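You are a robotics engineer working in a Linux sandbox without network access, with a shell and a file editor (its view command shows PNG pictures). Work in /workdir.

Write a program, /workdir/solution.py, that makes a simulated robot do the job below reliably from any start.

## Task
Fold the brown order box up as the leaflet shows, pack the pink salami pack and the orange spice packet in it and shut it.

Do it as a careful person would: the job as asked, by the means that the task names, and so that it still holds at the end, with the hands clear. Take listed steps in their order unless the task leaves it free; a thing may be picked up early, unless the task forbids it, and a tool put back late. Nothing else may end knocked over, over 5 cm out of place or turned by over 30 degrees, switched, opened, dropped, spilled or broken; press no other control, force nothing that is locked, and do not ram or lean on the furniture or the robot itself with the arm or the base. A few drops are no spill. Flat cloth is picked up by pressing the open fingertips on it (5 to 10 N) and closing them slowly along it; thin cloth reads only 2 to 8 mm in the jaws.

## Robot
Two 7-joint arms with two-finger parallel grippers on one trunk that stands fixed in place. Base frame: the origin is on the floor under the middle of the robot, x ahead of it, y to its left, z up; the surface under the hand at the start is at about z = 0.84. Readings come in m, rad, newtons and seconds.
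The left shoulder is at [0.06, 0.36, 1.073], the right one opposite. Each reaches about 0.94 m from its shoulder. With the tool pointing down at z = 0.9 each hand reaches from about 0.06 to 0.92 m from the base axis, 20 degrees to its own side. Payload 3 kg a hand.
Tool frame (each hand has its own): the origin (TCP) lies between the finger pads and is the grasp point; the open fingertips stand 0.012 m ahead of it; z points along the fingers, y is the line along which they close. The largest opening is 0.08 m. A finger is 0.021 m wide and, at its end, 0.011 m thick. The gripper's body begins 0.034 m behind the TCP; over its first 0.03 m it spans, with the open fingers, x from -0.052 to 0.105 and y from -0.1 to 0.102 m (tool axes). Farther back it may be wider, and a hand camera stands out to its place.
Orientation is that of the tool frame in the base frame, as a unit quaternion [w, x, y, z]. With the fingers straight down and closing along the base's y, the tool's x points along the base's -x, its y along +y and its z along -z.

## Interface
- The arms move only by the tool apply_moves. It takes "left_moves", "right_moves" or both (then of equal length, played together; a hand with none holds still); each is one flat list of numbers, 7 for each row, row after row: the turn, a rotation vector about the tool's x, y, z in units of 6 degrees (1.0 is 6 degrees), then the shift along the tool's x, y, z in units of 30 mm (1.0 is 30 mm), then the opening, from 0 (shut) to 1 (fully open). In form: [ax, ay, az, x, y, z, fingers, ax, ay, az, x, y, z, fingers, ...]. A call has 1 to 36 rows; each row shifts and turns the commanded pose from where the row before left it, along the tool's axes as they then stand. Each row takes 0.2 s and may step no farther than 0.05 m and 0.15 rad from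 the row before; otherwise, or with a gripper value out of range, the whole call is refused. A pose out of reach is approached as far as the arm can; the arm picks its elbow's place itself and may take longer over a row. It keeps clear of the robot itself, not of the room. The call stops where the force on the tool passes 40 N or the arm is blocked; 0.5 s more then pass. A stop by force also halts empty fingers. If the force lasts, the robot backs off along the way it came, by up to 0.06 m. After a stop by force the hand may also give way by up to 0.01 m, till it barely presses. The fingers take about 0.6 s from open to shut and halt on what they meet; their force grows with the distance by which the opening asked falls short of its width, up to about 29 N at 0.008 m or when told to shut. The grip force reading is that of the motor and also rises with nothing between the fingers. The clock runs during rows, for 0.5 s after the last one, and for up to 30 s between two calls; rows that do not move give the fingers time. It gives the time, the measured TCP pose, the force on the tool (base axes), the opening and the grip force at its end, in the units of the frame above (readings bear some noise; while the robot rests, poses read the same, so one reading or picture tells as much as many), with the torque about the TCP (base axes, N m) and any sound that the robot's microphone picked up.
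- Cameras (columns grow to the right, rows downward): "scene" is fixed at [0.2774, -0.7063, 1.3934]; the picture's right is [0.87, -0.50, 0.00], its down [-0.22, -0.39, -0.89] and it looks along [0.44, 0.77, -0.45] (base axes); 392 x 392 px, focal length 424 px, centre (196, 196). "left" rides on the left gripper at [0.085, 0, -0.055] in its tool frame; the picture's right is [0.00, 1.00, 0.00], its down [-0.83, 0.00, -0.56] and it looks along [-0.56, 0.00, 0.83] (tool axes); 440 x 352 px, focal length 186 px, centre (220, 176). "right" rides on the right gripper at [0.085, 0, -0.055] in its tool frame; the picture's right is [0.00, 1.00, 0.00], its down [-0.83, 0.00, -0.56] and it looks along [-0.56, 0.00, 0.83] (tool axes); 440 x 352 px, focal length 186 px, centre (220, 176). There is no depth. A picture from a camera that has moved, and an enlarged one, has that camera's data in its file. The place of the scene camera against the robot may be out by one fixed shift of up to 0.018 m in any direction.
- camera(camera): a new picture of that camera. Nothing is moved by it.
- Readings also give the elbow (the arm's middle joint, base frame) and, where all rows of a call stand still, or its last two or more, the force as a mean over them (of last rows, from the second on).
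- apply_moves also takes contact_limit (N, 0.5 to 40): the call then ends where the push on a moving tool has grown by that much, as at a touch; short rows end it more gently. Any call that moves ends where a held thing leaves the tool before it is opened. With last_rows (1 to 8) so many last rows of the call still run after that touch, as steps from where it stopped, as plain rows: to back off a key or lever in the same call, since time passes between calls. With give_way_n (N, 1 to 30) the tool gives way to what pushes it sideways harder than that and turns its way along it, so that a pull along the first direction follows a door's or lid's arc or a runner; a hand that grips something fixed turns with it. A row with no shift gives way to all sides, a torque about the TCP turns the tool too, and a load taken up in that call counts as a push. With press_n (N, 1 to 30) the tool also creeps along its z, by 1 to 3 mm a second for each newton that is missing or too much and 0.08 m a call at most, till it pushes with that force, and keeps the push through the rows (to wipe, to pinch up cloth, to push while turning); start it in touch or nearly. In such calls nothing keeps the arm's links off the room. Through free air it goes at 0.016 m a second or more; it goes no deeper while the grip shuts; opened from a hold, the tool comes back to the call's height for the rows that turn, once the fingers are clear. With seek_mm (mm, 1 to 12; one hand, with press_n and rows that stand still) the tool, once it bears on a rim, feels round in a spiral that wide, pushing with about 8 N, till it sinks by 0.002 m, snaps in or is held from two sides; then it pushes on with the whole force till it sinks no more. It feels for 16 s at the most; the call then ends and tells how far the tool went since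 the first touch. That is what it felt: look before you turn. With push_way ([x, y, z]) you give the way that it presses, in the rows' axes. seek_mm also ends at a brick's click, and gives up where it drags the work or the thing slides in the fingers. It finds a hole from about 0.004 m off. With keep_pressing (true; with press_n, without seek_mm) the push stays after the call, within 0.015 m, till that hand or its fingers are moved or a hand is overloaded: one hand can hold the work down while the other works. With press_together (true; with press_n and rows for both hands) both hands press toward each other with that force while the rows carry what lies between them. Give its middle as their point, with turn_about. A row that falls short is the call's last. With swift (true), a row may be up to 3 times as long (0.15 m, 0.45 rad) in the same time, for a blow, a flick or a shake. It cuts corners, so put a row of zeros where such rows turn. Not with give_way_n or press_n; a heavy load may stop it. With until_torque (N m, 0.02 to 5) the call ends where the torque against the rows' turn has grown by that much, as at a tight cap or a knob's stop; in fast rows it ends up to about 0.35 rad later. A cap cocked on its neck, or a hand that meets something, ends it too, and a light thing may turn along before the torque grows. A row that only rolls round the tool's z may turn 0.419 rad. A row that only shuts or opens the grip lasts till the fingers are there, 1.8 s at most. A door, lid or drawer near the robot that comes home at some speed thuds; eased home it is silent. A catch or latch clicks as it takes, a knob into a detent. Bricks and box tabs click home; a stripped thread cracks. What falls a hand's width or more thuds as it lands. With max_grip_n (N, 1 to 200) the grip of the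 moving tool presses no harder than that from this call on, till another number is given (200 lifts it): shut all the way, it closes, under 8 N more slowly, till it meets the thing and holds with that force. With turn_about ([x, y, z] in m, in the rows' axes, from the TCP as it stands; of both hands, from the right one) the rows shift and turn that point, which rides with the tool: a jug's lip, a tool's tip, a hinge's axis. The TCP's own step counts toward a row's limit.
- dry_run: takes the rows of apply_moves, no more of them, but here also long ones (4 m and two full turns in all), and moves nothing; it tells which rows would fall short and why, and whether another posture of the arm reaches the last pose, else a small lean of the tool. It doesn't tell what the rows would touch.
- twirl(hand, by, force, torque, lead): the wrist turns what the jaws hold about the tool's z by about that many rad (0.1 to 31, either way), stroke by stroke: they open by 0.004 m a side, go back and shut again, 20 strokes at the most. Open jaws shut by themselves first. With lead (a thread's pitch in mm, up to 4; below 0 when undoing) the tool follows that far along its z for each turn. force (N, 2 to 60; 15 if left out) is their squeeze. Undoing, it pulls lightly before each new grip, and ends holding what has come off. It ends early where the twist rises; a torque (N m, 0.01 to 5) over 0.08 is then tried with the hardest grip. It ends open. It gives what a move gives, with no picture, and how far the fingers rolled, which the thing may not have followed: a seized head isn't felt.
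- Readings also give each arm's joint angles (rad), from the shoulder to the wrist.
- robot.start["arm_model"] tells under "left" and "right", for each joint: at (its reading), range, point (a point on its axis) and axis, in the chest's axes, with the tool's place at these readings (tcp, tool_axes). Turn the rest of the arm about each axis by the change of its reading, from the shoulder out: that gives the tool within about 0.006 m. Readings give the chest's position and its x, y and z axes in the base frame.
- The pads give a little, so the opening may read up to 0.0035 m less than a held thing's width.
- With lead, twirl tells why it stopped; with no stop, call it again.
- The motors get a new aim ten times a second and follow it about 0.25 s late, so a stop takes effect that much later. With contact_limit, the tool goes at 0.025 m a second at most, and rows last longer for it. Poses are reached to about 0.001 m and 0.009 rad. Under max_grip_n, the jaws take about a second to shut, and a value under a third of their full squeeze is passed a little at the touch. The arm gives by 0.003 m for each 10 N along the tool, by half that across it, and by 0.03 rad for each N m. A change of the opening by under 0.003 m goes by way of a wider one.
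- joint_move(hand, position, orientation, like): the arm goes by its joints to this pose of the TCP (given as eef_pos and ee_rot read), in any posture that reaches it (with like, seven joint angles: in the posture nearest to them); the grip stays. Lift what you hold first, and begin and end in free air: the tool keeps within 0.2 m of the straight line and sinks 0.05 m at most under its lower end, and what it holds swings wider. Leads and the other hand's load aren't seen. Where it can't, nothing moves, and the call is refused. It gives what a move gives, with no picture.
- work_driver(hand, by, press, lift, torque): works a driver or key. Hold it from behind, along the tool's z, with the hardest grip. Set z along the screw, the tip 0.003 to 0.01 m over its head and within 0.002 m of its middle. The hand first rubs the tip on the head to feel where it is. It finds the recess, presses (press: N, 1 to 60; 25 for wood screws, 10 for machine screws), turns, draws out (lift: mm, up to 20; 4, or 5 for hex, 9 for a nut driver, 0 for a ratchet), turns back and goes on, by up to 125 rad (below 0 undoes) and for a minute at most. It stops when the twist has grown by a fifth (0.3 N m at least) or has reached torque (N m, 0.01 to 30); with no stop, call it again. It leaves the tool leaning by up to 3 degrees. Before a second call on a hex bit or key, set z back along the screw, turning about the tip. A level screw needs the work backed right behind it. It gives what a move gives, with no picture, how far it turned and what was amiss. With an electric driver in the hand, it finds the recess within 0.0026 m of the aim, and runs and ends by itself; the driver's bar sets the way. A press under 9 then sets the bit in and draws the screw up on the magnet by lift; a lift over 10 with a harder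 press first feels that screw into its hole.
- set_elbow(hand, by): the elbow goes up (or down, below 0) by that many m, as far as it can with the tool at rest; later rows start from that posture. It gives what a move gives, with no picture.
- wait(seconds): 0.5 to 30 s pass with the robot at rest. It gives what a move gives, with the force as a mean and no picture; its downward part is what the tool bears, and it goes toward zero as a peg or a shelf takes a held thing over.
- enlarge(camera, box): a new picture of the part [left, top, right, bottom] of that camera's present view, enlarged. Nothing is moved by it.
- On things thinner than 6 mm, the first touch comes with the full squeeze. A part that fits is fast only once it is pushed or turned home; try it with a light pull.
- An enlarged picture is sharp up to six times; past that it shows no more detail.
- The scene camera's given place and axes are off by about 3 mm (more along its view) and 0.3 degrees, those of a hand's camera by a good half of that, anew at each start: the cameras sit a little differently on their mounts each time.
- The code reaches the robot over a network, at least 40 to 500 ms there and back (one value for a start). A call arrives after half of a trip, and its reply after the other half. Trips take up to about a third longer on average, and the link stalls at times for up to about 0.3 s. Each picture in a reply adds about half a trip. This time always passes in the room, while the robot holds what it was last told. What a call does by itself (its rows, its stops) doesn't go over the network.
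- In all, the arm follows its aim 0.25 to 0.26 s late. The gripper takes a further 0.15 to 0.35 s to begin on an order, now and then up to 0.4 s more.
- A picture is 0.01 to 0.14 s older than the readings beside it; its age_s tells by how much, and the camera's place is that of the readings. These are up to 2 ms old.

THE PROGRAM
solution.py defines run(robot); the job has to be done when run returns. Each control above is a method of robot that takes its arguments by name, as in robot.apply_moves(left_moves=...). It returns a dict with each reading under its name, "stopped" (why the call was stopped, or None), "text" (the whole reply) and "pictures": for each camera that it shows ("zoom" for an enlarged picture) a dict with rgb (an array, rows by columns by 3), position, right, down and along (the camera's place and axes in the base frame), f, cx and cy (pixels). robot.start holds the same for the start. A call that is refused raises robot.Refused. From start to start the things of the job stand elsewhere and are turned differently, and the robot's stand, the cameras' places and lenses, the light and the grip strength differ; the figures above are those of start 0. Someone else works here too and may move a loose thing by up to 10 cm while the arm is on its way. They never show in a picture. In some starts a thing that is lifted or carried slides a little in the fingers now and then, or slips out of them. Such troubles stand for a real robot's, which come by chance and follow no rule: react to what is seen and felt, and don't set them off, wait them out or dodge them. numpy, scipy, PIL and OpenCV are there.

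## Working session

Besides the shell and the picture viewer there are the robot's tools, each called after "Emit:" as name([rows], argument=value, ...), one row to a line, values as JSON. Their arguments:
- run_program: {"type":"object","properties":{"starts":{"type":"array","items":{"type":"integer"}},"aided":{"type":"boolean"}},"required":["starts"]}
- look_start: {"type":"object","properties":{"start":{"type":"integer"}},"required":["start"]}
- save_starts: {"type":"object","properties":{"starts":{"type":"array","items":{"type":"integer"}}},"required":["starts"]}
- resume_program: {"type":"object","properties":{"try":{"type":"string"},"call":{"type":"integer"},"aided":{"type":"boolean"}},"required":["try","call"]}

Start 0 reads:
clock: 0.0
left_eef_pos: [0.4862, 0.2947, 1.1529]
left_ee_rot: [0.0, 0.0, 1.0, 0.0]
left_ft_force: [-1.1, -1.2, -0.2]
left_wrist_torque: [-0.01, -0.02, 0.04]
left_gripper_width: 0.08
left_grasp_force: 0.1
left_joint angles: [0.054, -0.403, 0.084, 2.276, 0.035, 1.267, 0.122]
left_elbow: [0.0095, 0.3554, 1.3934]
right_eef_pos: [0.6437, -0.1437, 1.1753]
right_ee_rot: [0.0, 0.0, 1.0, 0.0]
right_ft_force: [-0.7, -0.5, 0.2]
right_wrist_torque: [0.0, 0.01, 0.01]
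right_gripper_width: 0.0797
right_grasp_force: 0.1
right_joint angles: [0.286, 0.195, 0.077, 1.548, -0.016, 1.398, 0.365]
right_elbow: [0.1964, -0.3147, 1.3676]
chest position: [0.0001, -0.0, 1.0729]
chest axes: [[1.0, 0.0, 0.0], [0.0, 1.0, 0.0], [0.0, 0.0, 1.0]]
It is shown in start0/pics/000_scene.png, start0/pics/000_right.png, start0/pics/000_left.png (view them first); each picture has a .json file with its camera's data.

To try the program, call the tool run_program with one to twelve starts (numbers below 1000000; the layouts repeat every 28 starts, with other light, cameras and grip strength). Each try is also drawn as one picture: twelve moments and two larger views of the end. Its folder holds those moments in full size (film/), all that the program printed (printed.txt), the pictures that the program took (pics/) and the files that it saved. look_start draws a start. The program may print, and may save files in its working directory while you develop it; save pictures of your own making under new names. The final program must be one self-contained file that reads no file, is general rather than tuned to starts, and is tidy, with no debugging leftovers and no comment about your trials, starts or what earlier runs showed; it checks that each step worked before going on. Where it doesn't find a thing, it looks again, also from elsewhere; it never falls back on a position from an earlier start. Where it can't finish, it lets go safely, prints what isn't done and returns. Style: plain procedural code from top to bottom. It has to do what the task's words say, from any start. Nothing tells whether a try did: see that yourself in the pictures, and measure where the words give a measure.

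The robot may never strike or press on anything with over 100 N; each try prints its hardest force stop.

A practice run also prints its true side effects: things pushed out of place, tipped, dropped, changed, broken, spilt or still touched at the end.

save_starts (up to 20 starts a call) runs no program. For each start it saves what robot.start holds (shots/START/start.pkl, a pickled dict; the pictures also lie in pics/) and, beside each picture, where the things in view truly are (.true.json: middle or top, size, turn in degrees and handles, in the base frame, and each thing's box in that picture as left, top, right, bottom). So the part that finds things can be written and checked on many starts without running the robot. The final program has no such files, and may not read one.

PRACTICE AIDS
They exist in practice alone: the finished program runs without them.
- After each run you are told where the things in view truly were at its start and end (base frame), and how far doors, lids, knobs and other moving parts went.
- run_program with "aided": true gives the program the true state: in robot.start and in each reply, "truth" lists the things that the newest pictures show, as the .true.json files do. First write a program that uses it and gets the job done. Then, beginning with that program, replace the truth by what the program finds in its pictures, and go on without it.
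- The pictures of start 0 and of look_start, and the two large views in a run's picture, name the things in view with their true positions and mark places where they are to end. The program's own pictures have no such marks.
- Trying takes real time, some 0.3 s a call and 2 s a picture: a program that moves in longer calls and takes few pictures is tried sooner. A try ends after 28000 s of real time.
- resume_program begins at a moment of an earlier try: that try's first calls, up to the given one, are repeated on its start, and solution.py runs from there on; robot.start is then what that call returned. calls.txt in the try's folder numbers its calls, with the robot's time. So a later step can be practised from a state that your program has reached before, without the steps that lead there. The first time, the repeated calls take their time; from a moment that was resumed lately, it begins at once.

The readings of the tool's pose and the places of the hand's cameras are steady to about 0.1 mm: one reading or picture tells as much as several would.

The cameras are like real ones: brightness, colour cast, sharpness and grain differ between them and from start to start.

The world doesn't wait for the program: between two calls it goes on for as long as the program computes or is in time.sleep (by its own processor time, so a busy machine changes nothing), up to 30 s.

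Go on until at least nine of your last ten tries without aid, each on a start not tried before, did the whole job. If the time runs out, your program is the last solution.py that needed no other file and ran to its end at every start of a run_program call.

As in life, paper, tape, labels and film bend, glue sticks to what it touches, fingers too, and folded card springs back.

```bash
cd /workdir; ls -laR . | head -50; cat start0/pics/*.json; nproc; free -g; python3 -c "import numpy, scipy, cv2, PIL; print(numpy.__version__, scipy.__version__, cv2.__version__, PIL.__version__)"; pip list 2>/dev/null
```

```text
.:
total 16
drwxr-xr-x  4 agent agent 4096 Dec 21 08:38 .
drwxr-xr-x 22 root  root  4096 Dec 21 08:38 ..
drwxr-xr-x  2 agent agent 4096 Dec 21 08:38 pics
drwxr-xr-x  3 agent agent 4096 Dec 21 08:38 start0

./pics:
total 8
drwxr-xr-x 2 agent agent 4096 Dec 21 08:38 .
drwxr-xr-x 4 agent agent 4096 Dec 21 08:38 ..

./start0:
total 12
drwxr-xr-x 3 agent agent 4096 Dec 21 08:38 .
drwxr-xr-x 4 agent agent 4096 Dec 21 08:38 ..
drwxr-xr-x 2 agent agent 4096 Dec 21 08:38 pics

./start0/pics:
total 728
drwxr-xr-x 2 agent agent   4096 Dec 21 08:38 .
drwxr-xr-x 3 agent agent   4096 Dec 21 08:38 ..
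-rw-r--r-- 1 agent agent    193 Jan  1  1970 000_left.json
-rw-r--r-- 1 agent agent 231620 Jan  1  1970 000_left.png
-rw-r--r-- 1 agent agent    195 Jan  1  1970 000_right.json
-rw-r--r-- 1 agent agent 228923 Jan  1  1970 000_right.png
-rw-r--r-- 1 agent agent    198 Jan  1  1970 000_scene.json
-rw-r--r-- 1 agent agent 260274 Jan  1  1970 000_scene.png
{"position": [0.402, 0.2949, 1.2079], "right": [0.0009, 1.0, 0.0006], "down": [0.827, -0.0011, 0.5622], "along": [0.5622, -0.0001, -0.827], "f": 185.8, "cx": 220.0, "cy": 176.0, "age_s": 0.039}{"position": [0.5601, -0.1431, 1.2302], "right": [0.0008, 1.0, 0.0009], "down": [0.8268, -0.0012, 0.5624], "along": [0.5624, 0.0004, -0.8268], "f": 185.8, "cx": 220.0, "cy": 176.0, "age_s": 0.02}{"position": [0.2774, -0.7063, 1.3934], "right": [0.8675, -0.4974, 0.0], "down": [-0.2243, -0.3913, -0.8925], "along": [0.4439, 0.7743, -0.451], "f": 423.9, "cx": 196.0, "cy": 196.0, "age_s": 0.073}2
               total        used        free      shared  buff/cache   available
Mem:               3           0           3           0           0           3
Swap:              0           0           0
2.3.5 1.16.1 4.12.0 12.3.0
```

View /workdir/start0/pics/000_scene.png

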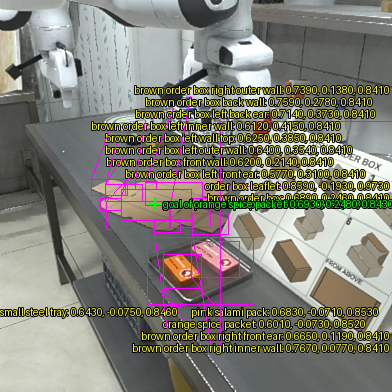

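View /workdir/start0/pics/000_right.png

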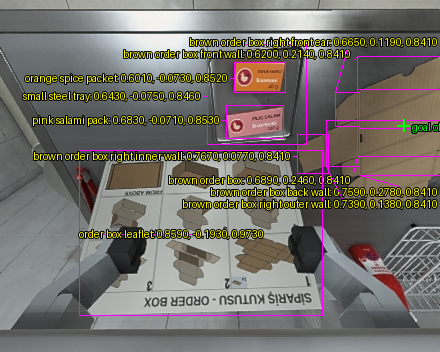

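View /workdir/start0/pics/000_left.png

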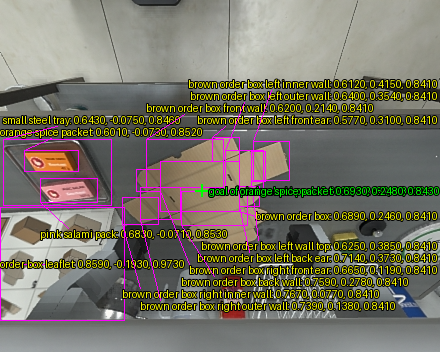

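Emit:
save_starts(starts=[0,1,2,3,4,5,6,7,8,9,10,11,12,13])

```text
shots/0: start.pkl, pics/000_scene.true.json, pics/000_right.true.json, pics/000_left.true.json
shots/1: start.pkl, pics/000_scene.true.json, pics/000_right.true.json, pics/000_left.true.json
shots/2: start.pkl, pics/000_scene.true.json, pics/000_right.true.json, pics/000_left.true.json
shots/3: start.pkl, pics/000_scene.true.json, pics/000_right.true.json, pics/000_left.true.json
shots/4: start.pkl, pics/000_scene.true.json, pics/000_right.true.json, pics/000_left.true.json
shots/5: start.pkl, pics/000_scene.true.json, pics/000_right.true.json, pics/000_left.true.json
shots/6: start.pkl, pics/000_scene.true.json, pics/000_right.true.json, pics/000_left.true.json
shots/7: start.pkl, pics/000_scene.true.json, pics/000_right.true.json, pics/000_left.true.json
shots/8: start.pkl, pics/000_scene.true.json, pics/000_right.true.json, pics/000_left.true.json
shots/9: start.pkl, pics/000_scene.true.json, pics/000_right.true.json, pics/000_left.true.json
shots/10: start.pkl, pics/000_scene.true.json, pics/000_right.true.json, pics/000_left.true.json
shots/11: start.pkl, pics/000_scene.true.json, pics/000_right.true.json, pics/000_left.true.json
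shots/12: start.pkl, pics/000_scene.true.json, pics/000_right.true.json, pics/000_left.true.json
shots/13: start.pkl, pics/000_scene.true.json, pics/000_right.true.json, pics/000_left.true.json
```

```bash
cd /workdir; ls -R shots/0; cat shots/0/pics/000_scene.true.json; echo; python3 -c "
import pickle
d=pickle.load(open('shots/0/start.pkl','rb'))
for k,v in d.items():
    if k=='pictures':
        for c,p in v.items(): print(c,{a:(b.shape if hasattr(b,'shape') and b.ndim>1 else b) for a,b in p.items()})
    else: print(k,v)
"
```

```text
shots/0:
pics
start.pkl

shots/0/pics:
000_left.json
000_left.png
000_left.true.json
000_right.json
000_right.png
000_right.true.json
000_scene.json
000_scene.png
000_scene.true.json
{"time_s": 0.0, "things": [{"name": "brown order box", "centre": [0.689, 0.246, 0.841], "size": [0.176, 0.093, 0.003], "yaw": -65.0, "tilt": 0, "foot_top_z": [0.84, 0.843], "box": [121, 189, 191, 220]}, {"name": "pink salami pack", "centre": [0.683, -0.071, 0.853], "size": [0.11, 0.048, 0.018], "yaw": 98.0, "tilt": 0, "foot_top_z": [0.844, 0.862], "box": [191, 241, 239, 277]}, {"name": "brown order box inside", "top": [0.693, 0.248, 0.843], "size": [0.132, 0.066], "yaw": -65.0}, {"name": "orange spice packet", "centre": [0.601, -0.073, 0.852], "size": [0.085, 0.046, 0.017], "yaw": 89.0, "tilt": 0, "foot_top_z": [0.844, 0.861], "box": [163, 254, 201, 288]}, {"name": "brown order box left front ear", "centre": [0.577, 0.31, 0.841], "handles": [[0.574, 0.324, 0.841]], "moves": "turns", "axis": [0.91, 0.42, 0.0], "pivot": [0.583, 0.291, 0.841], "now": -0.0, "shut_open": [90.0, 0.0], "box": [100, 198, 121, 210]}, {"name": "order box leaflet", "centre": [0.859, -0.193, 0.973], "size": [0.42, 0.193, 0.265], "yaw": -87.0, "tilt": 0, "foot_top_z": [0.84, 1.105],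 "box": [220, 121, 392, 349]}, {"name": "small steel tray", "centre": [0.643, -0.075, 0.846], "size": [0.17, 0.17, 0.012], "yaw": 94.0, "tilt": 0, "foot_top_z": [0.84, 0.852], "box": [147, 237, 253, 304]}, {"name": "brown order box front wall", "centre": [0.62, 0.214, 0.841], "moves": "turns", "axis": [-0.42, 0.91, 0.0], "pivot": [0.647, 0.227, 0.841], "now": 0.0, "shut_open": [90.0, 0.0], "box": [106, 201, 169, 229]}, {"name": "brown order box left outer wall", "centre": [0.64, 0.354, 0.841], "moves": "turns", "axis": [0.91, 0.42, 0.0], "pivot": [0.652, 0.326, 0.841], "now": -0.0, "shut_open": [90.0, 0.0], "box": [105, 184, 142, 201]}, {"name": "brown order box left wall top", "centre": [0.625, 0.385, 0.841], "moves": "turns", "axis": [0.91, 0.42, 0.0], "pivot": [0.627, 0.382, 0.841], "now": -0.0, "shut_open": [90.0, 0.0], "box": [105, 184, 127, 195]}, {"name": "brown order box left inner wall", "centre": [0.612, 0.415, 0.841], "handles": [[0.602, 0.435, 0.841]], "moves": "turns", "axis": [0.91, 0.42, 0.0], "pivot": [0.624, 0.388, 0.841], "now": -0.0, "shut_open": [90.0, 0.0], "box": [91, 179, 125, 195]}, {"name": "brown order box left back ear", "centre": [0.714, 0.373, 0.841], "handles": [[0.705, 0.384, 0.841]], "moves": "turns", "axis": [0.91, 0.42, 0.0], "pivot": [0.724, 0.356, 0.841], "now": 0.0, "shut_open": [90.0, 0.0], "box": [135, 181, 156, 189]}, {"name": "brown order box right front ear", "centre": [0.665, 0.119, 0.841], "handles": [[0.674, 0.108, 0.841]], "moves": "turns", "axis": [-0.91, -0.42, 0.0], "pivot": [0.654, 0.136, 0.841], "now": -0.0, "shut_open": [90.0, 0.0], "box": [154, 219, 180, 232]}, {"name": "brown order box back wall", "centre": [0.759, 0.278, 0.841], "moves": "turns", "axis": [0.42, -0.91, 0.0], "pivot": [0.732, 0.265, 0.841], "now": -0.0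, "shut_open": [90.0, 0.0], "box": [145, 182, 202, 205]}, {"name": "brown order box right inner wall", "centre": [0.767, 0.077, 0.841], "handles": [[0.776, 0.057, 0.841]], "moves": "turns", "axis": [-0.91, -0.42, 0.0], "pivot": [0.755, 0.104, 0.841], "now": -0.0, "shut_open": [90.0, 0.0], "box": [192, 213, 228, 234]}, {"name": "brown order box right outer wall", "centre": [0.739, 0.138, 0.841], "moves": "turns", "axis": [-0.91, -0.42, 0.0], "pivot": [0.726, 0.166, 0.841], "now": -0.0, "shut_open": [90.0, 0.0], "box": [170, 205, 210, 227]}]}
stopped None
text clock: 0.0
left_eef_pos: [0.4862, 0.2947, 1.1529]
left_ee_rot: [0.0, 0.0, 1.0, 0.0]
left_ft_force: [-1.1, -1.2, -0.2]
left_wrist_torque: [-0.01, -0.02, 0.04]
left_gripper_width: 0.08
left_grasp_force: 0.1
left_joint angles: [0.054, -0.403, 0.084, 2.276, 0.035, 1.267, 0.122]
left_elbow: [0.0095, 0.3554, 1.3934]
right_eef_pos: [0.6437, -0.1437, 1.1753]
right_ee_rot: [0.0, 0.0, 1.0, 0.0]
right_ft_force: [-0.7, -0.5, 0.2]
right_wrist_torque: [0.0, 0.01, 0.01]
right_gripper_width: 0.0797
right_grasp_force: 0.1
right_joint angles: [0.286, 0.195, 0.077, 1.548, -0.016, 1.398, 0.365]
right_elbow: [0.1964, -0.3147, 1.3676]
chest position: [0.0001, -0.0, 1.0729]
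chest axes: [[1.0, 0.0, 0.0], [0.0, 1.0, 0.0], [0.0, 0.0, 1.0]]
clock 0.0
left_eef_pos [0.4862, 0.2947, 1.1529]
left_ee_rot [0.0, 0.0, 1.0, 0.0]
left_ft_force [-1.1, -1.2, -0.2]
left_wrist_torque [-0.01, -0.02, 0.04]
left_gripper_width 0.08
left_grasp_force 0.1
left_joint angles [0.054, -0.403, 0.084, 2.276, 0.035, 1.267, 0.122]
left_elbow [0.0095, 0.3554, 1.3934]
right_eef_pos [0.6437, -0.1437, 1.1753]
right_ee_rot [0.0, 0.0, 1.0, 0.0]
right_ft_force [-0.7, -0.5, 0.2]
right_wrist_torque [0.0, 0.01, 0.01]
right_gripper_width 0.0797
right_grasp_force 0.1
right_joint angles [0.286, 0.195, 0.077, 1.548, -0.016, 1.398, 0.365]
right_elbow [0.1964, -0.3147, 1.3676]
chest position [0.0001, -0.0, 1.0729]
chest axes [[1.0, 0.0, 0.0], [0.0, 1.0, 0.0], [0.0, 0.0, 1.0]]
scene {'position': array([ 0.2774, -0.7063,  1.3934]), 'right': array([ 0.8675, -0.4974,  0.    ]), 'down': array([-0.2243, -0.3913, -0.8925]), 'along': array([ 0.4439,  0.7743, -0.451 ]), 'f': 423.9, 'cx': 196.0, 'cy': 196.0, 'age_s': 0.073, 'rgb': (392, 392, 3)}
right {'position': array([ 0.5601, -0.1431,  1.2302]), 'right': array([8.e-04, 1.e+00, 9.e-04]), 'down': array([ 0.8268, -0.0012,  0.5624]), 'along': array([ 5.624e-01,  4.000e-04, -8.268e-01]), 'f': 185.8, 'cx': 220.0, 'cy': 176.0, 'age_s': 0.02, 'rgb': (352, 440, 3)}
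left {'position': array([0.402 , 0.2949, 1.2079]), 'right': array([9.e-04, 1.e+00, 6.e-04]), 'down': array([ 0.827 , -0.0011,  0.5622]), 'along': array([ 5.622e-01, -1.000e-04, -8.270e-01]), 'f': 185.8, 'cx': 220.0, 'cy': 176.0, 'age_s': 0.039, 'rgb': (352, 440, 3)}
arm_model {'left': {'at': [0.05463, -0.40387, 0.08395, 2.27678, 0.03456, 1.26763, 0.12147], 'range': [[-2.86234, 2.86234], [-1.72788, 1.72788], [-2.86234, 2.86234], [0.10472, 3.03687], [-2.86234, 2.86234], [-0.57596, 3.12414], [-3.64774, 2.07694]], 'point': [[0.06, 0.36, 0.0], [0.06, 0.36, 0.0], [-0.064, 0.3668, 0.2906], [0.0111, 0.3557, 0.3229], [0.399, 0.3055, 0.2869], [0.399, 0.3055, 0.2869], [0.4863, 0.2948, 0.1799]], 'axis': [[0.0, 0.0, -1.0], [0.0546, 0.9985, 0.0], [0.3924, -0.0215, -0.9196], [0.1314, 0.9908, 0.033], [-0.9473, 0.1157, 0.2986], [0.1213, 0.9926, 0.0], [0.0001, 0.0, 1.0]], 'slides': [False, False, False, False, False, False, False], 'tcp': [0.4863, 0.2948, 0.0799], 'tool_axes': [[-1.0, 0.0, 0.0001], [0.0, 1.0, 0.0], [-0.0001, 0.0, -1.0]]}, 'right': {'at': [0.28658, 0.1953, 0.07662, 1.54881, -0.01501, 1.39801, 0.36425], 'range': [[-2.86234, 2.86234], [-1.72788, 1.72788], [-2.86234, 2.86234], [0.10472, 3.03687], [-2.86234, 2.86234], [-0.57596, 3.12414], [-3.64774, 2.07694]], 'point': [[0.06, -0.36, 0.0], [0.06, -0.36, 0.0], [0.1188, -0.3427, 0.31], [0.1945, -0.3138, 0.294], [0.5616, -0.1751, 0.3093], [0.5616, -0.1751, 0.3093], [0.6438, -0.1438, 0.2023]], 'axis': [[0.0, 0.0, 1.0], [-0.2826, 0.9592, 0.0], [0.1862, 0.0549, 0.981], [-0.3539, 0.9352, 0.0149], [0.9204, 0.351, -0.1719], [-0.3563, 0.9344, 0.0001], [0.0, 0.0, -1.0]], 'slides': [False, False, False, False, False, False, False], 'tcp': [0.6438, -0.1437, 0.1023], 'tool_axes': [[-1.0, 0.0, 0.0], [0.0, 1.0, 0.0], [0.0, 0.0, -1.0]]}}
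```

Emit:
save_starts(starts=[14,15,16,17,18,19,20,21,22,23,24,25,26,27])

```text
shots/14: start.pkl, pics/000_scene.true.json, pics/000_right.true.json, pics/000_left.true.json
shots/15: start.pkl, pics/000_scene.true.json, pics/000_right.true.json, pics/000_left.true.json
shots/16: start.pkl, pics/000_scene.true.json, pics/000_right.true.json, pics/000_left.true.json
shots/17: start.pkl, pics/000_scene.true.json, pics/000_right.true.json, pics/000_left.true.json
shots/18: start.pkl, pics/000_scene.true.json, pics/000_right.true.json, pics/000_left.true.json
shots/19: start.pkl, pics/000_scene.true.json, pics/000_right.true.json, pics/000_left.true.json
shots/20: start.pkl, pics/000_scene.true.json, pics/000_right.true.json, pics/000_left.true.json
shots/21: start.pkl, pics/000_scene.true.json, pics/000_right.true.json, pics/000_left.true.json
shots/22: start.pkl, pics/000_scene.true.json, pics/000_right.true.json, pics/000_left.true.json
shots/23: start.pkl, pics/000_scene.true.json, pics/000_right.true.json, pics/000_left.true.json
shots/24: start.pkl, pics/000_scene.true.json, pics/000_right.true.json, pics/000_left.true.json
shots/25: start.pkl, pics/000_scene.true.json, pics/000_right.true.json, pics/000_left.true.json
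shots/26: start.pkl, pics/000_scene.true.json, pics/000_right.true.json, pics/000_left.true.json
shots/27: start.pkl, pics/000_scene.true.json, pics/000_right.true.json, pics/000_left.true.json
```

```bash
cd /workdir; mkdir -p tmp; cat > tmp/m.py <<'E'
import pickle, json, numpy as np
from PIL import Image
for s in range(28):
    T={}
    for c in ['scene','left','right']:
        for t in json.load(open(f'shots/{s}/pics/000_{c}.true.json'))['things']: T[t['name']]=t
    d=pickle.load(open(f'shots/{s}/start.pkl','rb'))
    print(s, 'L',d['left_eef_pos'],'R',d['right_eef_pos'], 'chest',d['chest position'], 'cam', d['pictures']['scene']['position'] if 'pictures' in d else d['scene']['position'])
    for n,t in T.items():
        if 'size' in t: print('    ',n,t.get('centre',t.get('top')),t['size'],t['yaw'])
E
python3 tmp/m.py | head -220
```

```text
0 L [0.4862, 0.2947, 1.1529] R [0.6437, -0.1437, 1.1753] chest [0.0001, -0.0, 1.0729] cam [ 0.2774 -0.7063  1.3934]
     brown order box [0.689, 0.246, 0.841] [0.176, 0.093, 0.003] -65.0
     pink salami pack [0.683, -0.071, 0.853] [0.11, 0.048, 0.018] 98.0
     brown order box inside [0.693, 0.248, 0.843] [0.132, 0.066] -65.0
     orange spice packet [0.601, -0.073, 0.852] [0.085, 0.046, 0.017] 89.0
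     order box leaflet [0.859, -0.193, 0.973] [0.42, 0.193, 0.265] -87.0
     small steel tray [0.643, -0.075, 0.846] [0.17, 0.17, 0.012] 94.0
1 L [0.4225, 0.5116, 1.1488] R [0.5223, 0.0934, 1.1344] chest [0.0001, -0.0, 1.073] cam [-0.3216  0.5416  1.5972]
     brown order box [0.251, 0.674, 0.841] [0.176, 0.093, 0.003] -41.0
     pink salami pack [0.594, 0.234, 0.853] [0.11, 0.048, 0.018] -36.0
     brown order box inside [0.253, 0.677, 0.843] [0.132, 0.066] -41.0
     orange spice packet [0.65, 0.294, 0.852] [0.085, 0.046, 0.017] -45.0
     small steel tray [0.619, 0.264, 0.846] [0.17, 0.17, 0.012] -40.0
     order box leaflet [0.737, 0.503, 0.973] [0.42, 0.193, 0.265] -45.0
2 L [0.4677, 0.3118, 1.0737] R [0.5827, -0.2195, 1.09] chest [0.0002, 0.0003, 1.0731] cam [-0.285   1.4875  2.3306]
     brown order box [0.622, 0.245, 0.841] [0.176, 0.093, 0.003] -69.0
     pink salami pack [0.621, -0.166, 0.853] [0.11, 0.048, 0.018] -84.0
     brown order box inside [0.626, 0.247, 0.843] [0.132, 0.066] -69.0
     orange spice packet [0.703, -0.168, 0.852] [0.085, 0.046, 0.017] -93.0
     small steel tray [0.661, -0.165, 0.846] [0.17, 0.17, 0.012] -88.0
     order box leaflet [0.865, -0.161, 0.973] [0.42, 0.193, 0.265] -90.0
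3 L [0.5209, 0.3525, 1.0995] R [0.5904, -0.1644, 1.1106] chest [0.0001, -0.0, 1.073] cam [0.129  1.2696 1.2759]
     brown order box [0.714, 0.318, 0.841] [0.176, 0.093, 0.003] -63.0
     pink salami pack [0.625, -0.047, 0.853] [0.11, 0.048, 0.018] -176.0
     brown order box inside [0.717, 0.32, 0.843] [0.132, 0.066] -63.0
     orange spice packet [0.62, -0.129, 0.852] [0.085, 0.046, 0.017] 175.0
     small steel tray [0.625, -0.087, 0.846] [0.17, 0.17, 0.012] -180.0
     order box leaflet [0.877, -0.115, 0.973] [0.42, 0.193, 0.265] -90.0
4 L [0.6482, 0.1689, 1.1276] R [0.4625, -0.2415, 1.1352] chest [0.0, -0.0, 1.073] cam [ 0.3732 -0.1655  1.8295]
     brown order box [0.624, 0.105, 0.841] [0.176, 0.093, 0.003] -106.0
     pink salami pack [0.637, -0.383, 0.853] [0.11, 0.048, 0.018] -5.0
     brown order box inside [0.628, 0.103, 0.843] [0.132, 0.066] -106.0
     orange spice packet [0.654, -0.303, 0.852] [0.085, 0.046, 0.017] -14.0
5 L [0.6053, 0.2945, 1.1482] R [0.6019, -0.1447, 1.1752] chest [-0.0, -0.0, 1.0731] cam [ 0.4393 -0.7146  1.3621]
     brown order box [0.699, 0.232, 0.841] [0.176, 0.093, 0.003] -90.0
     pink salami pack [0.611, -0.259, 0.853] [0.11, 0.048, 0.018] -41.0
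     brown order box inside [0.703, 0.232, 0.843] [0.132, 0.066] -90.0
     orange spice packet [0.672, -0.205, 0.852] [0.085, 0.046, 0.017] -50.0
     small steel tray [0.639, -0.231, 0.846] [0.17, 0.17, 0.012] -45.0
     order box leaflet [0.877, -0.165, 0.973] [0.42, 0.193, 0.265] -90.0
6 L [0.5715, 0.3261, 1.1689] R [0.6546, -0.1412, 1.0841] chest [0.0002, 0.0001, 1.0732] cam [0.1995 0.8363 1.2144]
     brown order box [0.697, 0.297, 0.841] [0.176, 0.093, 0.003] -108.0
     pink salami pack [0.648, -0.115, 0.853] [0.11, 0.048, 0.018] -98.0
     brown order box inside [0.7, 0.296, 0.843] [0.132, 0.066] -108.0
     orange spice packet [0.727, -0.137, 0.852] [0.085, 0.046, 0.017] -107.0
     small steel tray [0.687, -0.124, 0.846] [0.17, 0.17, 0.012] -102.0
     order box leaflet [0.909, -0.103, 0.973] [0.42, 0.193, 0.265] -88.0
7 L [0.5147, 0.3489, 1.154] R [0.6378, -0.121, 1.1242] chest [0.0, 0.0, 1.073] cam [0.2805 0.8593 1.1908]
     brown order box [0.67, 0.27, 0.841] [0.176, 0.093, 0.003] -74.0
     pink salami pack [0.677, -0.068, 0.853] [0.11, 0.048, 0.018] -94.0
     brown order box inside [0.674, 0.271, 0.843] [0.132, 0.066] -74.0
     orange spice packet [0.758, -0.084, 0.852] [0.085, 0.046, 0.017] -103.0
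     small steel tray [0.717, -0.073, 0.846] [0.17, 0.17, 0.012] -98.0
     order box leaflet [0.927, -0.115, 0.973] [0.42, 0.193, 0.265] -90.0
8 L [0.5184, 0.3835, 1.0885] R [0.6632, -0.112, 1.1374] chest [-0.0, -0.0001, 1.073] cam [ 0.2698 -0.4765  1.4678]
     brown order box [0.749, 0.277, 0.841] [0.176, 0.093, 0.003] 37.0
     pink salami pack [0.674, -0.105, 0.853] [0.11, 0.048, 0.018] 50.0
     brown order box inside [0.747, 0.28, 0.843] [0.132, 0.066] 37.0
     orange spice packet [0.618, -0.045, 0.852] [0.085, 0.046, 0.017] 41.0
     small steel tray [0.645, -0.077, 0.846] [0.17, 0.17, 0.012] 46.0
     order box leaflet [0.877, -0.065, 0.973] [0.42, 0.193, 0.265] -90.0
9 L [0.4572, 0.3981, 1.1304] R [0.5261, -0.1426, 1.1466] chest [0.0003, -0.0001, 1.0729] cam [0.0771 0.8793 1.2378]
     brown order box [0.627, 0.342, 0.841] [0.176, 0.093, 0.003] -55.0
     pink salami pack [0.611, -0.124, 0.853] [0.11, 0.048, 0.018] -109.0
     brown order box inside [0.63, 0.344, 0.843] [0.132, 0.066] -55.0
     orange spice packet [0.684, -0.161, 0.852] [0.085, 0.046, 0.017] -118.0
     small steel tray [0.648, -0.14, 0.846] [0.17, 0.17, 0.012] -113.0
10 L [0.4906, 0.237, 1.1498] R [0.4904, -0.1792, 1.1431] chest [-0.0001, -0.0, 1.073] cam [ 0.3132 -0.7311  1.2921]
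     brown order box [0.712, 0.223, 0.841] [0.176, 0.093, 0.003] -69.0
     pink salami pack [0.665, -0.262, 0.853] [0.11, 0.048, 0.018] -9.0
     brown order box inside [0.716, 0.225, 0.843] [0.132, 0.066] -69.0
     orange spice packet [0.689, -0.184, 0.852] [0.085, 0.046, 0.017] -18.0
     small steel tray [0.674, -0.223, 0.846] [0.17, 0.17, 0.012] -13.0
11 L [0.6034, 0.2687, 1.0746] R [0.5471, -0.1311, 1.1737] chest [0.0001, -0.0, 1.073] cam [ 0.1562 -0.6859  1.2554]
     brown order box [0.644, 0.262, 0.841] [0.176, 0.093, 0.003] -44.0
     pink salami pack [0.632, -0.29, 0.853] [0.11, 0.048, 0.018] -3.0
     brown order box inside [0.647, 0.265, 0.843] [0.132, 0.066] -44.0
     orange spice packet [0.647, -0.209, 0.852] [0.085, 0.046, 0.017] -12.0
12 L [0.404, 0.3179, 1.1457] R [0.483, -0.0452, 1.1831] chest [0.0001, -0.0001, 1.0731] cam [0.3177 0.5631 1.7362]
     brown order box [0.65, 0.339, 0.841] [0.176, 0.093, 0.003] -83.0
     pink salami pack [0.689, -0.166, 0.853] [0.11, 0.048, 0.018] 79.0
     brown order box inside [0.654, 0.339, 0.843] [0.132, 0.066] -83.0
     orange spice packet [0.611, -0.14, 0.852] [0.085, 0.046, 0.017] 70.0
     small steel tray [0.65, -0.156, 0.846] [0.17, 0.17, 0.012] 75.0
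13 L [0.5855, 0.2328, 1.1793] R [0.6224, -0.2375, 1.1565] chest [-0.0003, -0.0, 1.0729] cam [ 0.3448 -0.5937  1.5583]
     brown order box [0.748, 0.149, 0.841] [0.176, 0.093, 0.003] 36.0
     pink salami pack [0.669, -0.279, 0.853] [0.11, 0.048, 0.018] 97.0
     brown order box inside [0.746, 0.152, 0.843] [0.132, 0.066] 36.0
     orange spice packet [0.587, -0.279, 0.852] [0.085, 0.046, 0.017] 88.0
     small steel tray [0.629, -0.282, 0.846] [0.17, 0.17, 0.012] 93.0
     order box leaflet [0.875, -0.199, 0.973] [0.42, 0.193, 0.265] -90.0
14 L [0.4803, 0.2891, 1.1602] R [0.5188, -0.1387, 1.0815] chest [-0.0, 0.0002, 1.0731] cam [0.1128 0.7133 1.1739]
     brown order box [0.607, 0.181, 0.841] [0.176, 0.093, 0.003] -86.0
     pink salami pack [0.621, -0.201, 0.853] [0.11, 0.048, 0.018] -22.0
     brown order box inside [0.611, 0.181, 0.843] [0.132, 0.066] -86.0
     orange spice packet [0.662, -0.13, 0.852] [0.085, 0.046, 0.017] -31.0
     small steel tray [0.639, -0.165, 0.846] [0.17, 0.17, 0.012] -26.0
15 L [0.479, 0.3421, 1.1716] R [0.6038, -0.1615, 1.1126] chest [-0.0001, 0.0001, 1.0729] cam [ 0.4325 -0.0474  1.8219]
     brown order box [0.689, 0.268, 0.841] [0.176, 0.093, 0.003] -86.0
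     pink salami pack [0.697, -0.204, 0.853] [0.11, 0.048, 0.018] 84.0
     brown order box inside [0.693, 0.269, 0.843] [0.132, 0.066] -86.0
     orange spice packet [0.617, -0.184, 0.852] [0.085, 0.046, 0.017] 75.0
     small steel tray [0.657, -0.197, 0.846] [0.17, 0.17, 0.012] 80.0
     order box leaflet [0.912, -0.104, 0.973] [0.42, 0.193, 0.265] -92.0
16 L [0.5882, 0.2216, 1.136] R [0.5716, -0.2107, 1.1421] chest [0.0, 0.0, 1.0729] cam [ 0.2768 -0.6801  1.4303]
     brown order box [0.668, 0.142, 0.841] [0.176, 0.093, 0.003] -76.0
     pink salami pack [0.678, -0.263, 0.853] [0.11, 0.048, 0.018] -151.0
     brown order box inside [0.672, 0.143, 0.843] [0.132, 0.066] -76.0
     orange spice packet [0.708, -0.339, 0.852] [0.085, 0.046, 0.017] -160.0
     small steel tray [0.695, -0.299, 0.846] [0.17, 0.17, 0.012] -155.0
17 L [0.5111, 0.3697, 1.1324] R [0.6372, -0.204, 1.083] chest [0.0001, 0.0001, 1.0729] cam [ 0.0855 -0.841   1.5974]
     brown order box [0.657, 0.246, 0.841] [0.176, 0.093, 0.003] -79.0
     pink salami pack [0.648, -0.169, 0.853] [0.11, 0.048, 0.018] -45.0
     brown order box inside [0.661, 0.247, 0.843] [0.132, 0.066] -79.0
     orange spice packet [0.713, -0.118, 0.852] [0.085, 0.046, 0.017] -53.0
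     small steel tray [0.678, -0.142, 0.846] [0.17, 0.17, 0.012] -49.0
     order box leaflet [0.927, -0.165, 0.973] [0.42, 0.193, 0.265] -90.0
18 L [0.418, 0.3095, 1.1336] R [0.6459, -0.1677, 1.132] chest [-0.0001, -0.0001, 1.0731] cam [ 0.257  -0.5321  1.4386]
     brown order box [0.638, 0.327, 0.841] [0.176, 0.093, 0.003] -104.0
     pink salami pack [0.667, -0.127, 0.853] [0.11, 0.048, 0.018] 162.0
     brown order box inside [0.642, 0.326, 0.843] [0.132, 0.066] -104.0
     orange spice packet [0.632, -0.201, 0.852] [0.085, 0.046, 0.017] 153.0
     small steel tray [0.652, -0.164, 0.846] [0.17, 0.17, 0.012] 158.0
     order box leaflet [0.877, -0.115, 0.973] [0.42, 0.193, 0.265] -90.0
19 L [0.5983, 0.2851, 1.1362] R [0.5853, -0.1818, 1.1373] chest [0.0, 0.0001, 1.0729] cam [ 0.3427 -0.635   1.5422]
     brown order box [0.618, 0.208, 0.841] [0.176, 0.093, 0.003] -53.0
     pink salami pack [0.68, -0.15, 0.853] [0.11, 0.048, 0.018] 89.0
     brown order box inside [0.621, 0.211, 0.843] [0.132, 0.066] -53.0
     orange spice packet [0.599, -0.138, 0.852] [0.085, 0.046, 0.017] 80.0
     small steel tray [0.64, -0.147, 0.846] [0.17, 0.17, 0.012] 85.0
20 L [0.5113, 0.2276, 1.1599] R [0.6305, -0.2856, 1.139] chest [-0.0001, -0.0, 1.073] cam [ 0.1047 -1.0404  1.2688]
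     brown order box [0.639, 0.192, 0.841] [0.176, 0.093, 0.003] -93.0
     pink salami pack [0.704, -0.237, 0.853] [0.11, 0.048, 0.018] 81.0
     brown order box inside [0.643, 0.192, 0.843] [0.132, 0.066] -93.0
     orange spice packet [0.625, -0.213, 0.852] [0.085, 0.046, 0.017] 72.0
     small steel tray [0.665, -0.228, 0.846] [0.17, 0.17, 0.012] 77.0
     order box leaflet [0.877, -0.215, 0.973] [0.42, 0.193, 0.265] -90.0
21 L [0.462, 0.346, 1.0904] R [0.5991, -0.0336, 1.1782] chest [0.0001, -0.0001, 1.0731] cam [ 0.2312 -0.8318  1.6198]
     brown order box [0.704, 0.385, 0.841] [0.176, 0.093, 0.003] -65.0
     pink salami pack [0.649, -0.096, 0.853] [0.11, 0.048, 0.018] 26.0
     brown order box inside [0.708, 0.386, 0.843] [0.132, 0.066] -65.0
     orange spice packet [0.623, -0.018, 0.852] [0.085, 0.046, 0.017] 17.0
     small steel tray [0.634, -0.059, 0.846] [0.17, 0.17, 0.012] 22.0
     order box leaflet [0.86, -0.047, 0.973] [0.42, 0.193, 0.265] -90.0
22 L [0.4651, 0.4061, 1.145] R [0.6168, -0.0201, 1.0776] chest [0.0001, 0.0, 1.0728] cam [0.2502 1.0185 1.1707]
     brown order box [0.664, 0.378, 0.841] [0.176, 0.093, 0.003] -57.0
     pink salami pack [0.636, 0.019, 0.853] [0.11, 0.048, 0.018] -169.0
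     brown order box inside [0.668, 0.381, 0.843] [0.132, 0.066] -57.0
     orange spice packet [0.641, -0.063, 0.852] [0.085, 0.046, 0.017] -178.0
     small steel tray [0.641, -0.02, 0.846] [0.17, 0.17, 0.012] -173.0
     order box leaflet [0.863, -0.054, 0.973] [0.42, 0.193, 0.265] -93.0
23 L [0.4861, 0.266, 1.1334] R [0.5148, -0.1469, 1.1581] chest [-0.0001, 0.0001, 1.0729] cam [ 0.3661 -0.3168  1.7489]
     brown order box [0.713, 0.236, 0.841] [0.176, 0.093, 0.003] -64.0
     pink salami pack [0.757, -0.214, 0.853] [0.11, 0.048, 0.018] -177.0
     brown order box inside [0.717, 0.238, 0.843] [0.132, 0.066] -64.0
     orange spice packet [0.751, -0.296, 0.852] [0.085, 0.046, 0.017] 174.0
     small steel tray [0.757, -0.254, 0.846] [0.17, 0.17, 0.012] 179.0
24 L [0.4818, 0.2622, 1.1734] R [0.5857, -0.1152, 1.158] chest [-0.0002, -0.0001, 1.073] cam [ 0.269  -0.4928  1.4859]
     brown order box [0.679, 0.269, 0.841] [0.176, 0.093, 0.003] -87.0
     pink salami pack [0.675, -0.131, 0.853] [0.11, 0.048, 0.018] 68.0
     brown order box inside [0.683, 0.269, 0.843] [0.132, 0.066] -87.0
     orange spice packet [0.604, -0.09, 0.852] [0.085, 0.046, 0.017] 59.0
     small steel tray [0.639, -0.113, 0.846] [0.17, 0.17, 0.012] 64.0
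     order box leaflet [0.877, -0.115, 0.973] [0.42, 0.193, 0.265] -90.0
25 L [0.5932, 0.2754, 1.1735] R [0.5502, -0.1802, 1.0997] chest [-0.0002, 0.0001, 1.0729] cam [0.022  1.0717 1.4571]
     brown order box [0.739, 0.231, 0.841] [0.176, 0.093, 0.003] 35.0
     pink salami pack [0.662, -0.193, 0.853] [0.11, 0.048, 0.018] 143.0
     brown order box inside [0.737, 0.234, 0.843] [0.132, 0.066] 35.0
     orange spice packet [0.605, -0.251, 0.852] [0.085, 0.046, 0.017] 134.0
     small steel tray [0.636, -0.223, 0.846] [0.17, 0.17, 0.012] 139.0
     order box leaflet [0.877, -0.165, 0.973] [0.42, 0.193, 0.265] -90.0
26 L [0.5318, 0.3536, 1.0812] R [0.4196, -0.577, 1.0996] chest [-0.0001, 0.0001, 1.073] cam [ 0.2836 -0.7805  1.6166]
     brown order box [0.611, 0.271, 0.841] [0.176, 0.093, 0.003] -88.0
     pink salami pack [0.642, -0.118, 0.853] [0.11, 0.048, 0.018] 0.0
     brown order box inside [0.615, 0.271, 0.843] [0.132, 0.066] -88.0
     orange spice packet [0.653, -0.037, 0.852] [0.085, 0.046, 0.017] -9.0
27 L [0.5817, 0.3542, 1.1806] R [0.5075, -0.1758, 1.089] chest [0.0002, 0.0, 1.0731] cam [-1.1000e-03 -6.9510e-01  2.2861e+00]
     brown order box [0.614, 0.18, 0.841] [0.176, 0.093, 0.003] -77.0
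     pink salami pack [0.618, -0.15, 0.853] [0.11, 0.048, 0.018] -100.0
     brown order box inside [0.618, 0.181, 0.843] [0.132, 0.066] -77.0
     orange spice packet [0.696, -0.175, 0.852] [0.085, 0.046, 0.017] -109.0
     small steel tray [0.657, -0.16, 0.846] [0.17, 0.17, 0.012] -104.0
```

```bash
cd /workdir; python3 -c "
from PIL import Image
ims=[Image.open(f'shots/0/pics/000_{c}.png') for c in ['scene','left','right']]
W=Image.new('RGB',(1760,1490))
W.paste(ims[0].resize((784,784),Image.LANCZOS),(0,0))
W.paste(ims[1].resize((880,704),Image.LANCZOS),(0,786))
W.paste(ims[2].resize((880,704),Image.LANCZOS).rotate(180),(880,786))
W.save('tmp/a.png')"
```

```text
(no output)
```

View /workdir/tmp/a.png

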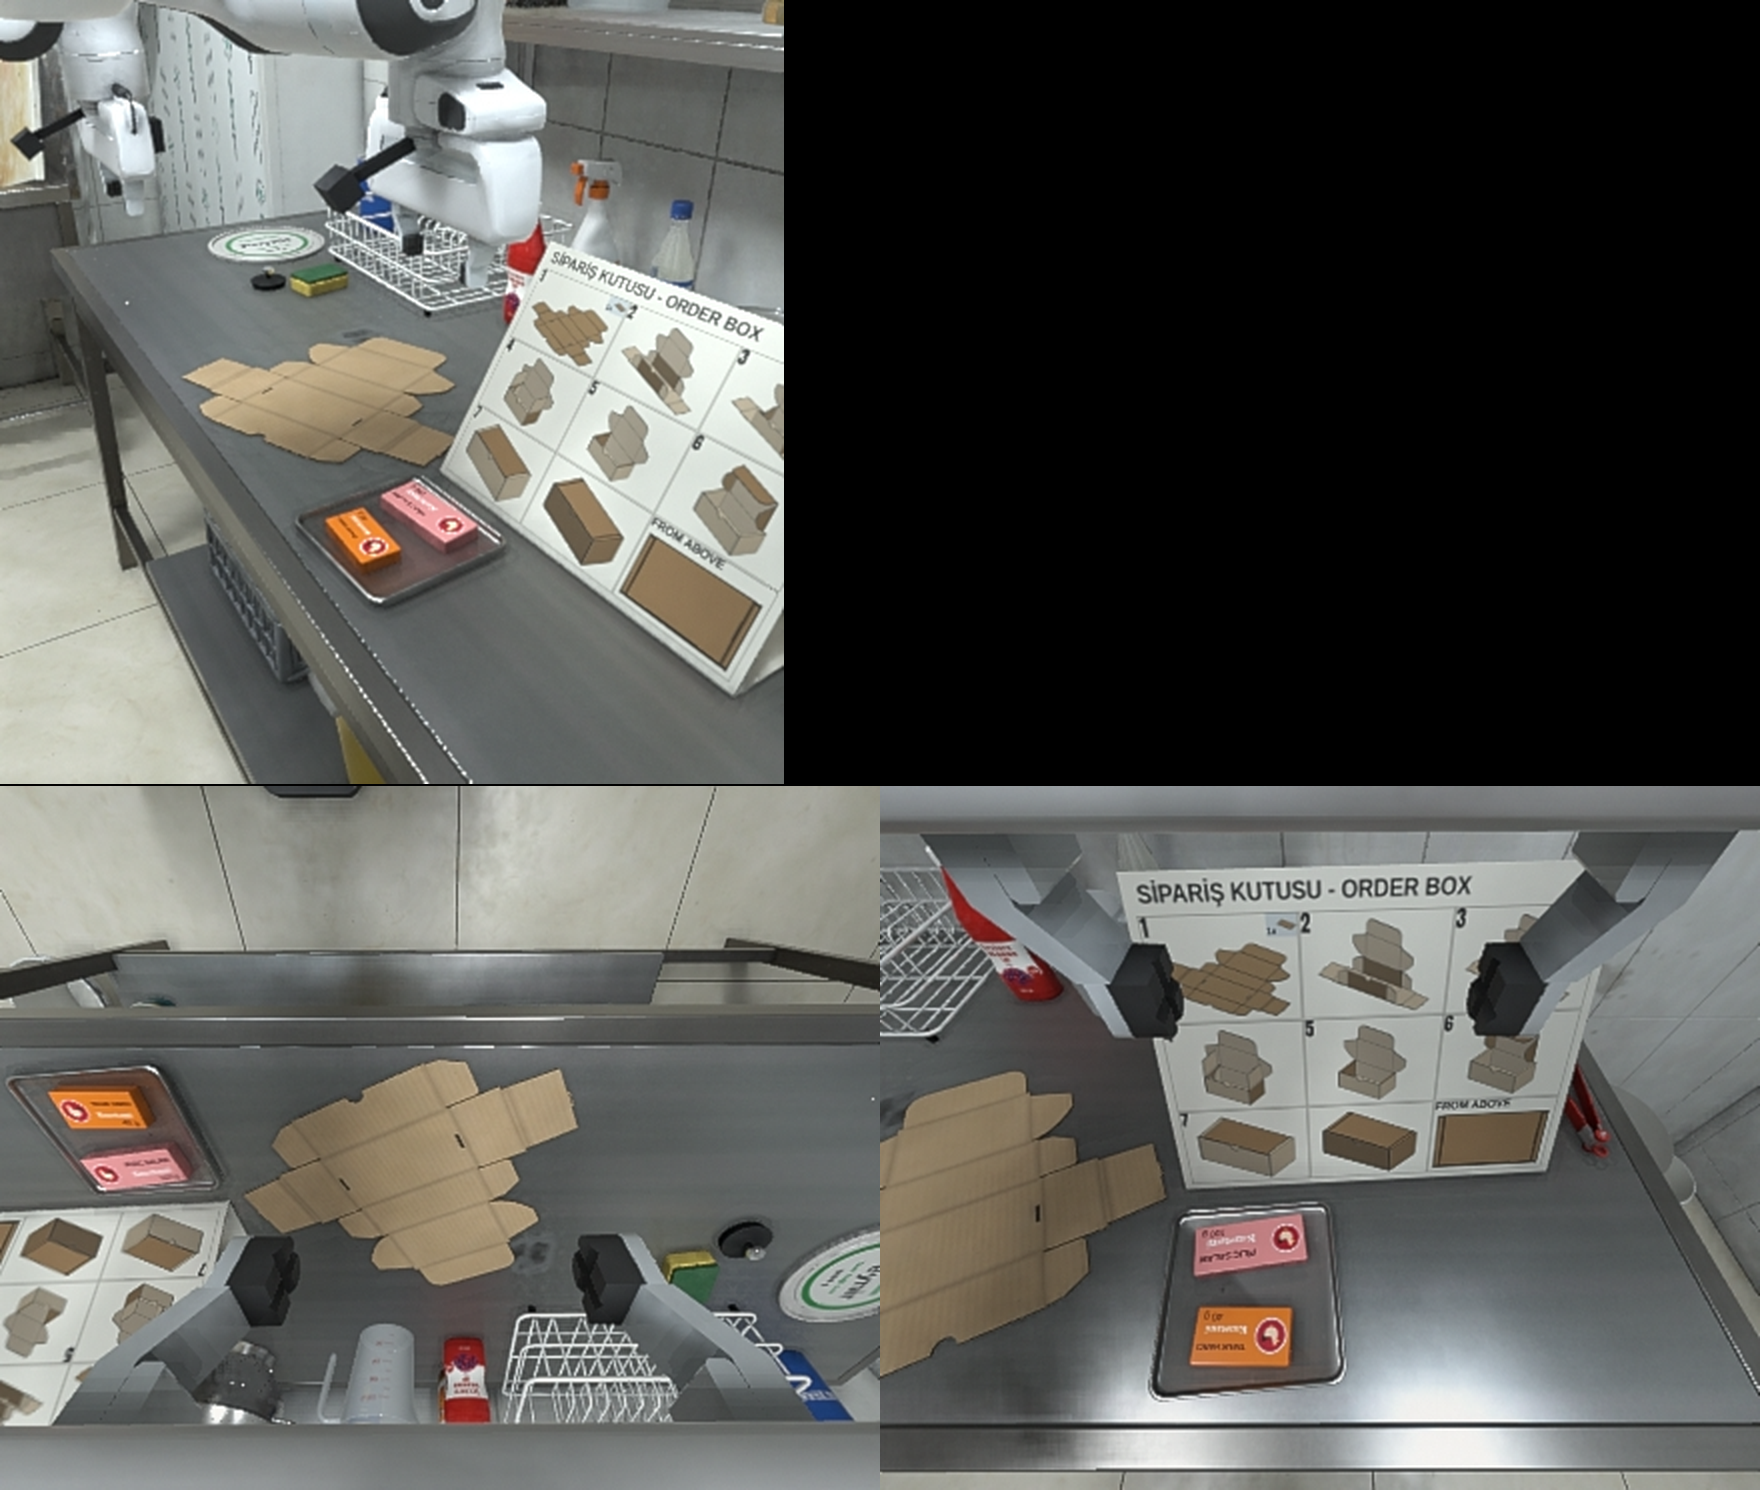

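```bash
cd /workdir; cat > tmp/m2.py <<'E'
import pickle, json, numpy as np
A={}
for s in range(28):
    T={}
    for c in ['scene','left','right']:
        for t in json.load(open(f'shots/{s}/pics/000_{c}.true.json'))['things']: T[t['name']]=t
    b=T['brown order box']; c=np.array(b['centre']); a=np.radians(b['yaw'])
    # refine the yaw
    if 'brown order box left inner wall' in T and 'brown order box right inner wall' in T:
        d=np.array(T['brown order box right inner wall']['handles'][0])-np.array(T['brown order box left inner wall']['handles'][0]); a=np.arctan2(d[1],d[0])
    R=np.array([[np.cos(a),-np.sin(a),0],[np.sin(a),np.cos(a),0],[0,0,1]])
    for n,t in T.items():
        if n.startswith('brown order box '):
            e=A.setdefault(n,{})
            for k in ['centre','pivot','top']:
                if k in t: e.setdefault(k,[]).append((np.array(t[k])-c)@R)
            if 'handles' in t: e.setdefault('h',[]).append((np.array(t['handles'])-c)@R)
            if 'axis' in t: e.setdefault('axis',[]).append(np.array(t['axis'])@R); e['so']=t['shut_open']
    print(s,[ (n,t.get('centre')) for n,t in T.items() if not n.startswith('brown') and n not in('pink salami pack','orange spice packet','small steel tray','order box leaflet')], round(np.degrees(a),1))
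np.set_printoptions(precision=1,suppress=True)
for n,e in A.items():
    print(n[16:], {k:((np.mean(v,0)*(1000 if k!='axis' else 1)).round(1).tolist() if k!='so' else v) for k,v in e.items()})
E
python3 tmp/m2.py
python3 -c "
from PIL import Image
W=Image.new('RGB',(440*4,352*4))
for i in range(16):
    W.paste(Image.open(f'shots/{i}/pics/000_left.png').rotate(180),(440*(i%4),352*(i//4)))
W.save('tmp/a.png')
W=Image.new('RGB',(440*4,352*3))
for i in range(12):
    W.paste(Image.open(f'shots/{i+16}/pics/000_left.png').rotate(180),(440*(i%4),352*(i//4)))
W.save('tmp/b.png')
"
```

```text
0 [] -65.3
1 [] -41.0
2 [] -69.0
3 [] -63.0
4 [] -106.0
5 [] -90.0
6 [] -108.0
7 [] -74.3
8 [] 37.0
9 [] -55.0
10 [] -69.0
11 [] -44.0
12 [] -83.1
13 [] 36.0
14 [] -86.3
15 [] -86.1
16 [] -76.0
17 [] -78.6
18 [] -104.0
19 [] -53.0
20 [] -93.0
21 [] -65.0
22 [] -57.0
23 [] -64.0
24 [] -87.5
25 [] 35.0
26 [] -88.0
27 [] -77.4
inside {'top': [-0.0, 4.0, 2.0]}
left front ear {'centre': [-105.0, -75.3, 0.0], 'pivot': [-84.9, -77.7, 0.0], 'h': [[-119.4, -71.8, 0.0]], 'axis': [-0.0, 1.0, 0.0], 'so': [90.0, 0.0]}
front wall {'centre': [0.0, -76.6, 0.0], 'pivot': [-0.1, -46.4, 0.0], 'axis': [-1.0, -0.0, 0.0], 'so': [90.0, 0.0]}
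left outer wall {'centre': [-119.1, 0.1, 0.0], 'pivot': [-88.3, 0.1, 0.0], 'axis': [-0.0, 1.0, 0.0], 'so': [90.0, 0.0]}
left wall top {'centre': [-152.8, 0.1, 0.0], 'pivot': [-149.3, 0.1, 0.0], 'axis': [-0.0, 1.0, 0.0], 'so': [90.0, 0.0]}
left inner wall {'centre': [-185.8, 0.1, 0.0], 'pivot': [-156.1, 0.1, 0.0], 'h': [[-208.1, 0.2, 0.0]], 'axis': [-0.0, 1.0, 0.0], 'so': [90.0, 0.0]}
left back ear {'centre': [-105.0, 75.6, 0.0], 'pivot': [-84.9, 77.9, 0.0], 'h': [[-119.4, 72.0, 0.0]], 'axis': [-0.0, 1.0, 0.0], 'so': [90.0, 0.0]}
right front ear {'centre': [105.1, -75.2, 0.0], 'pivot': [84.9, -77.7, 0.0], 'h': [[119.3, -71.7, 0.0]], 'axis': [0.0, -1.0, 0.0], 'so': [90.0, 0.0]}
back wall {'centre': [0.1, 77.1, 0.0], 'pivot': [0.1, 46.4, 0.0], 'axis': [1.0, -0.0, 0.0], 'so': [90.0, 0.0]}
right inner wall {'centre': [185.8, 0.1, 0.0], 'pivot': [156.1, 0.1, 0.0], 'h': [[208.0, 0.0, 0.0]], 'axis': [0.0, -1.0, 0.0], 'so': [90.0, 0.0]}
right outer wall {'centre': [119.1, 0.0, 0.0], 'pivot': [88.3, 0.1, 0.0], 'axis': [0.0, -1.0, 0.0], 'so': [90.0, 0.0]}
right wall top {'centre': [152.8, 0.0, 0.0], 'pivot': [149.3, 0.1, 0.0], 'axis': [0.0, -1.0, 0.0], 'so': [90.0, 0.0]}
right back ear {'centre': [105.1, 75.2, 0.0], 'pivot': [84.9, 77.7, 0.0], 'h': [[119.4, 71.6, 0.0]], 'axis': [-0.0, -1.0, 0.0], 'so': [90.0, 0.0]}
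right lid wing {'centre': [99.0, 151.4, 0.0], 'pivot': [77.0, 150.3, 0.0], 'h': [[121.1, 159.7, 0.0]], 'axis': [-0.0, -1.0, 0.0], 'so': [90.0, 0.0]}
lid {'centre': [0.2, 152.2, 0.0], 'pivot': [0.2, 107.3, 0.0], 'axis': [1.0, -0.0, 0.0], 'so': [90.0, 0.0]}
left lid wing {'centre': [-98.9, 152.0, 0.0], 'pivot': [-76.8, 151.0, 0.0], 'h': [[-120.8, 160.4, 0.0]], 'axis': [0.0, 1.0, 0.0], 'so': [90.0, 0.0]}
tuck flap {'centre': [0.8, 224.0, 0.0], 'pivot': [0.5, 197.0, 0.0], 'h': [[0.9, 242.9, 0.0]], 'axis': [1.0, -0.0, 0.0], 'so': [90.0, 0.0]}
```

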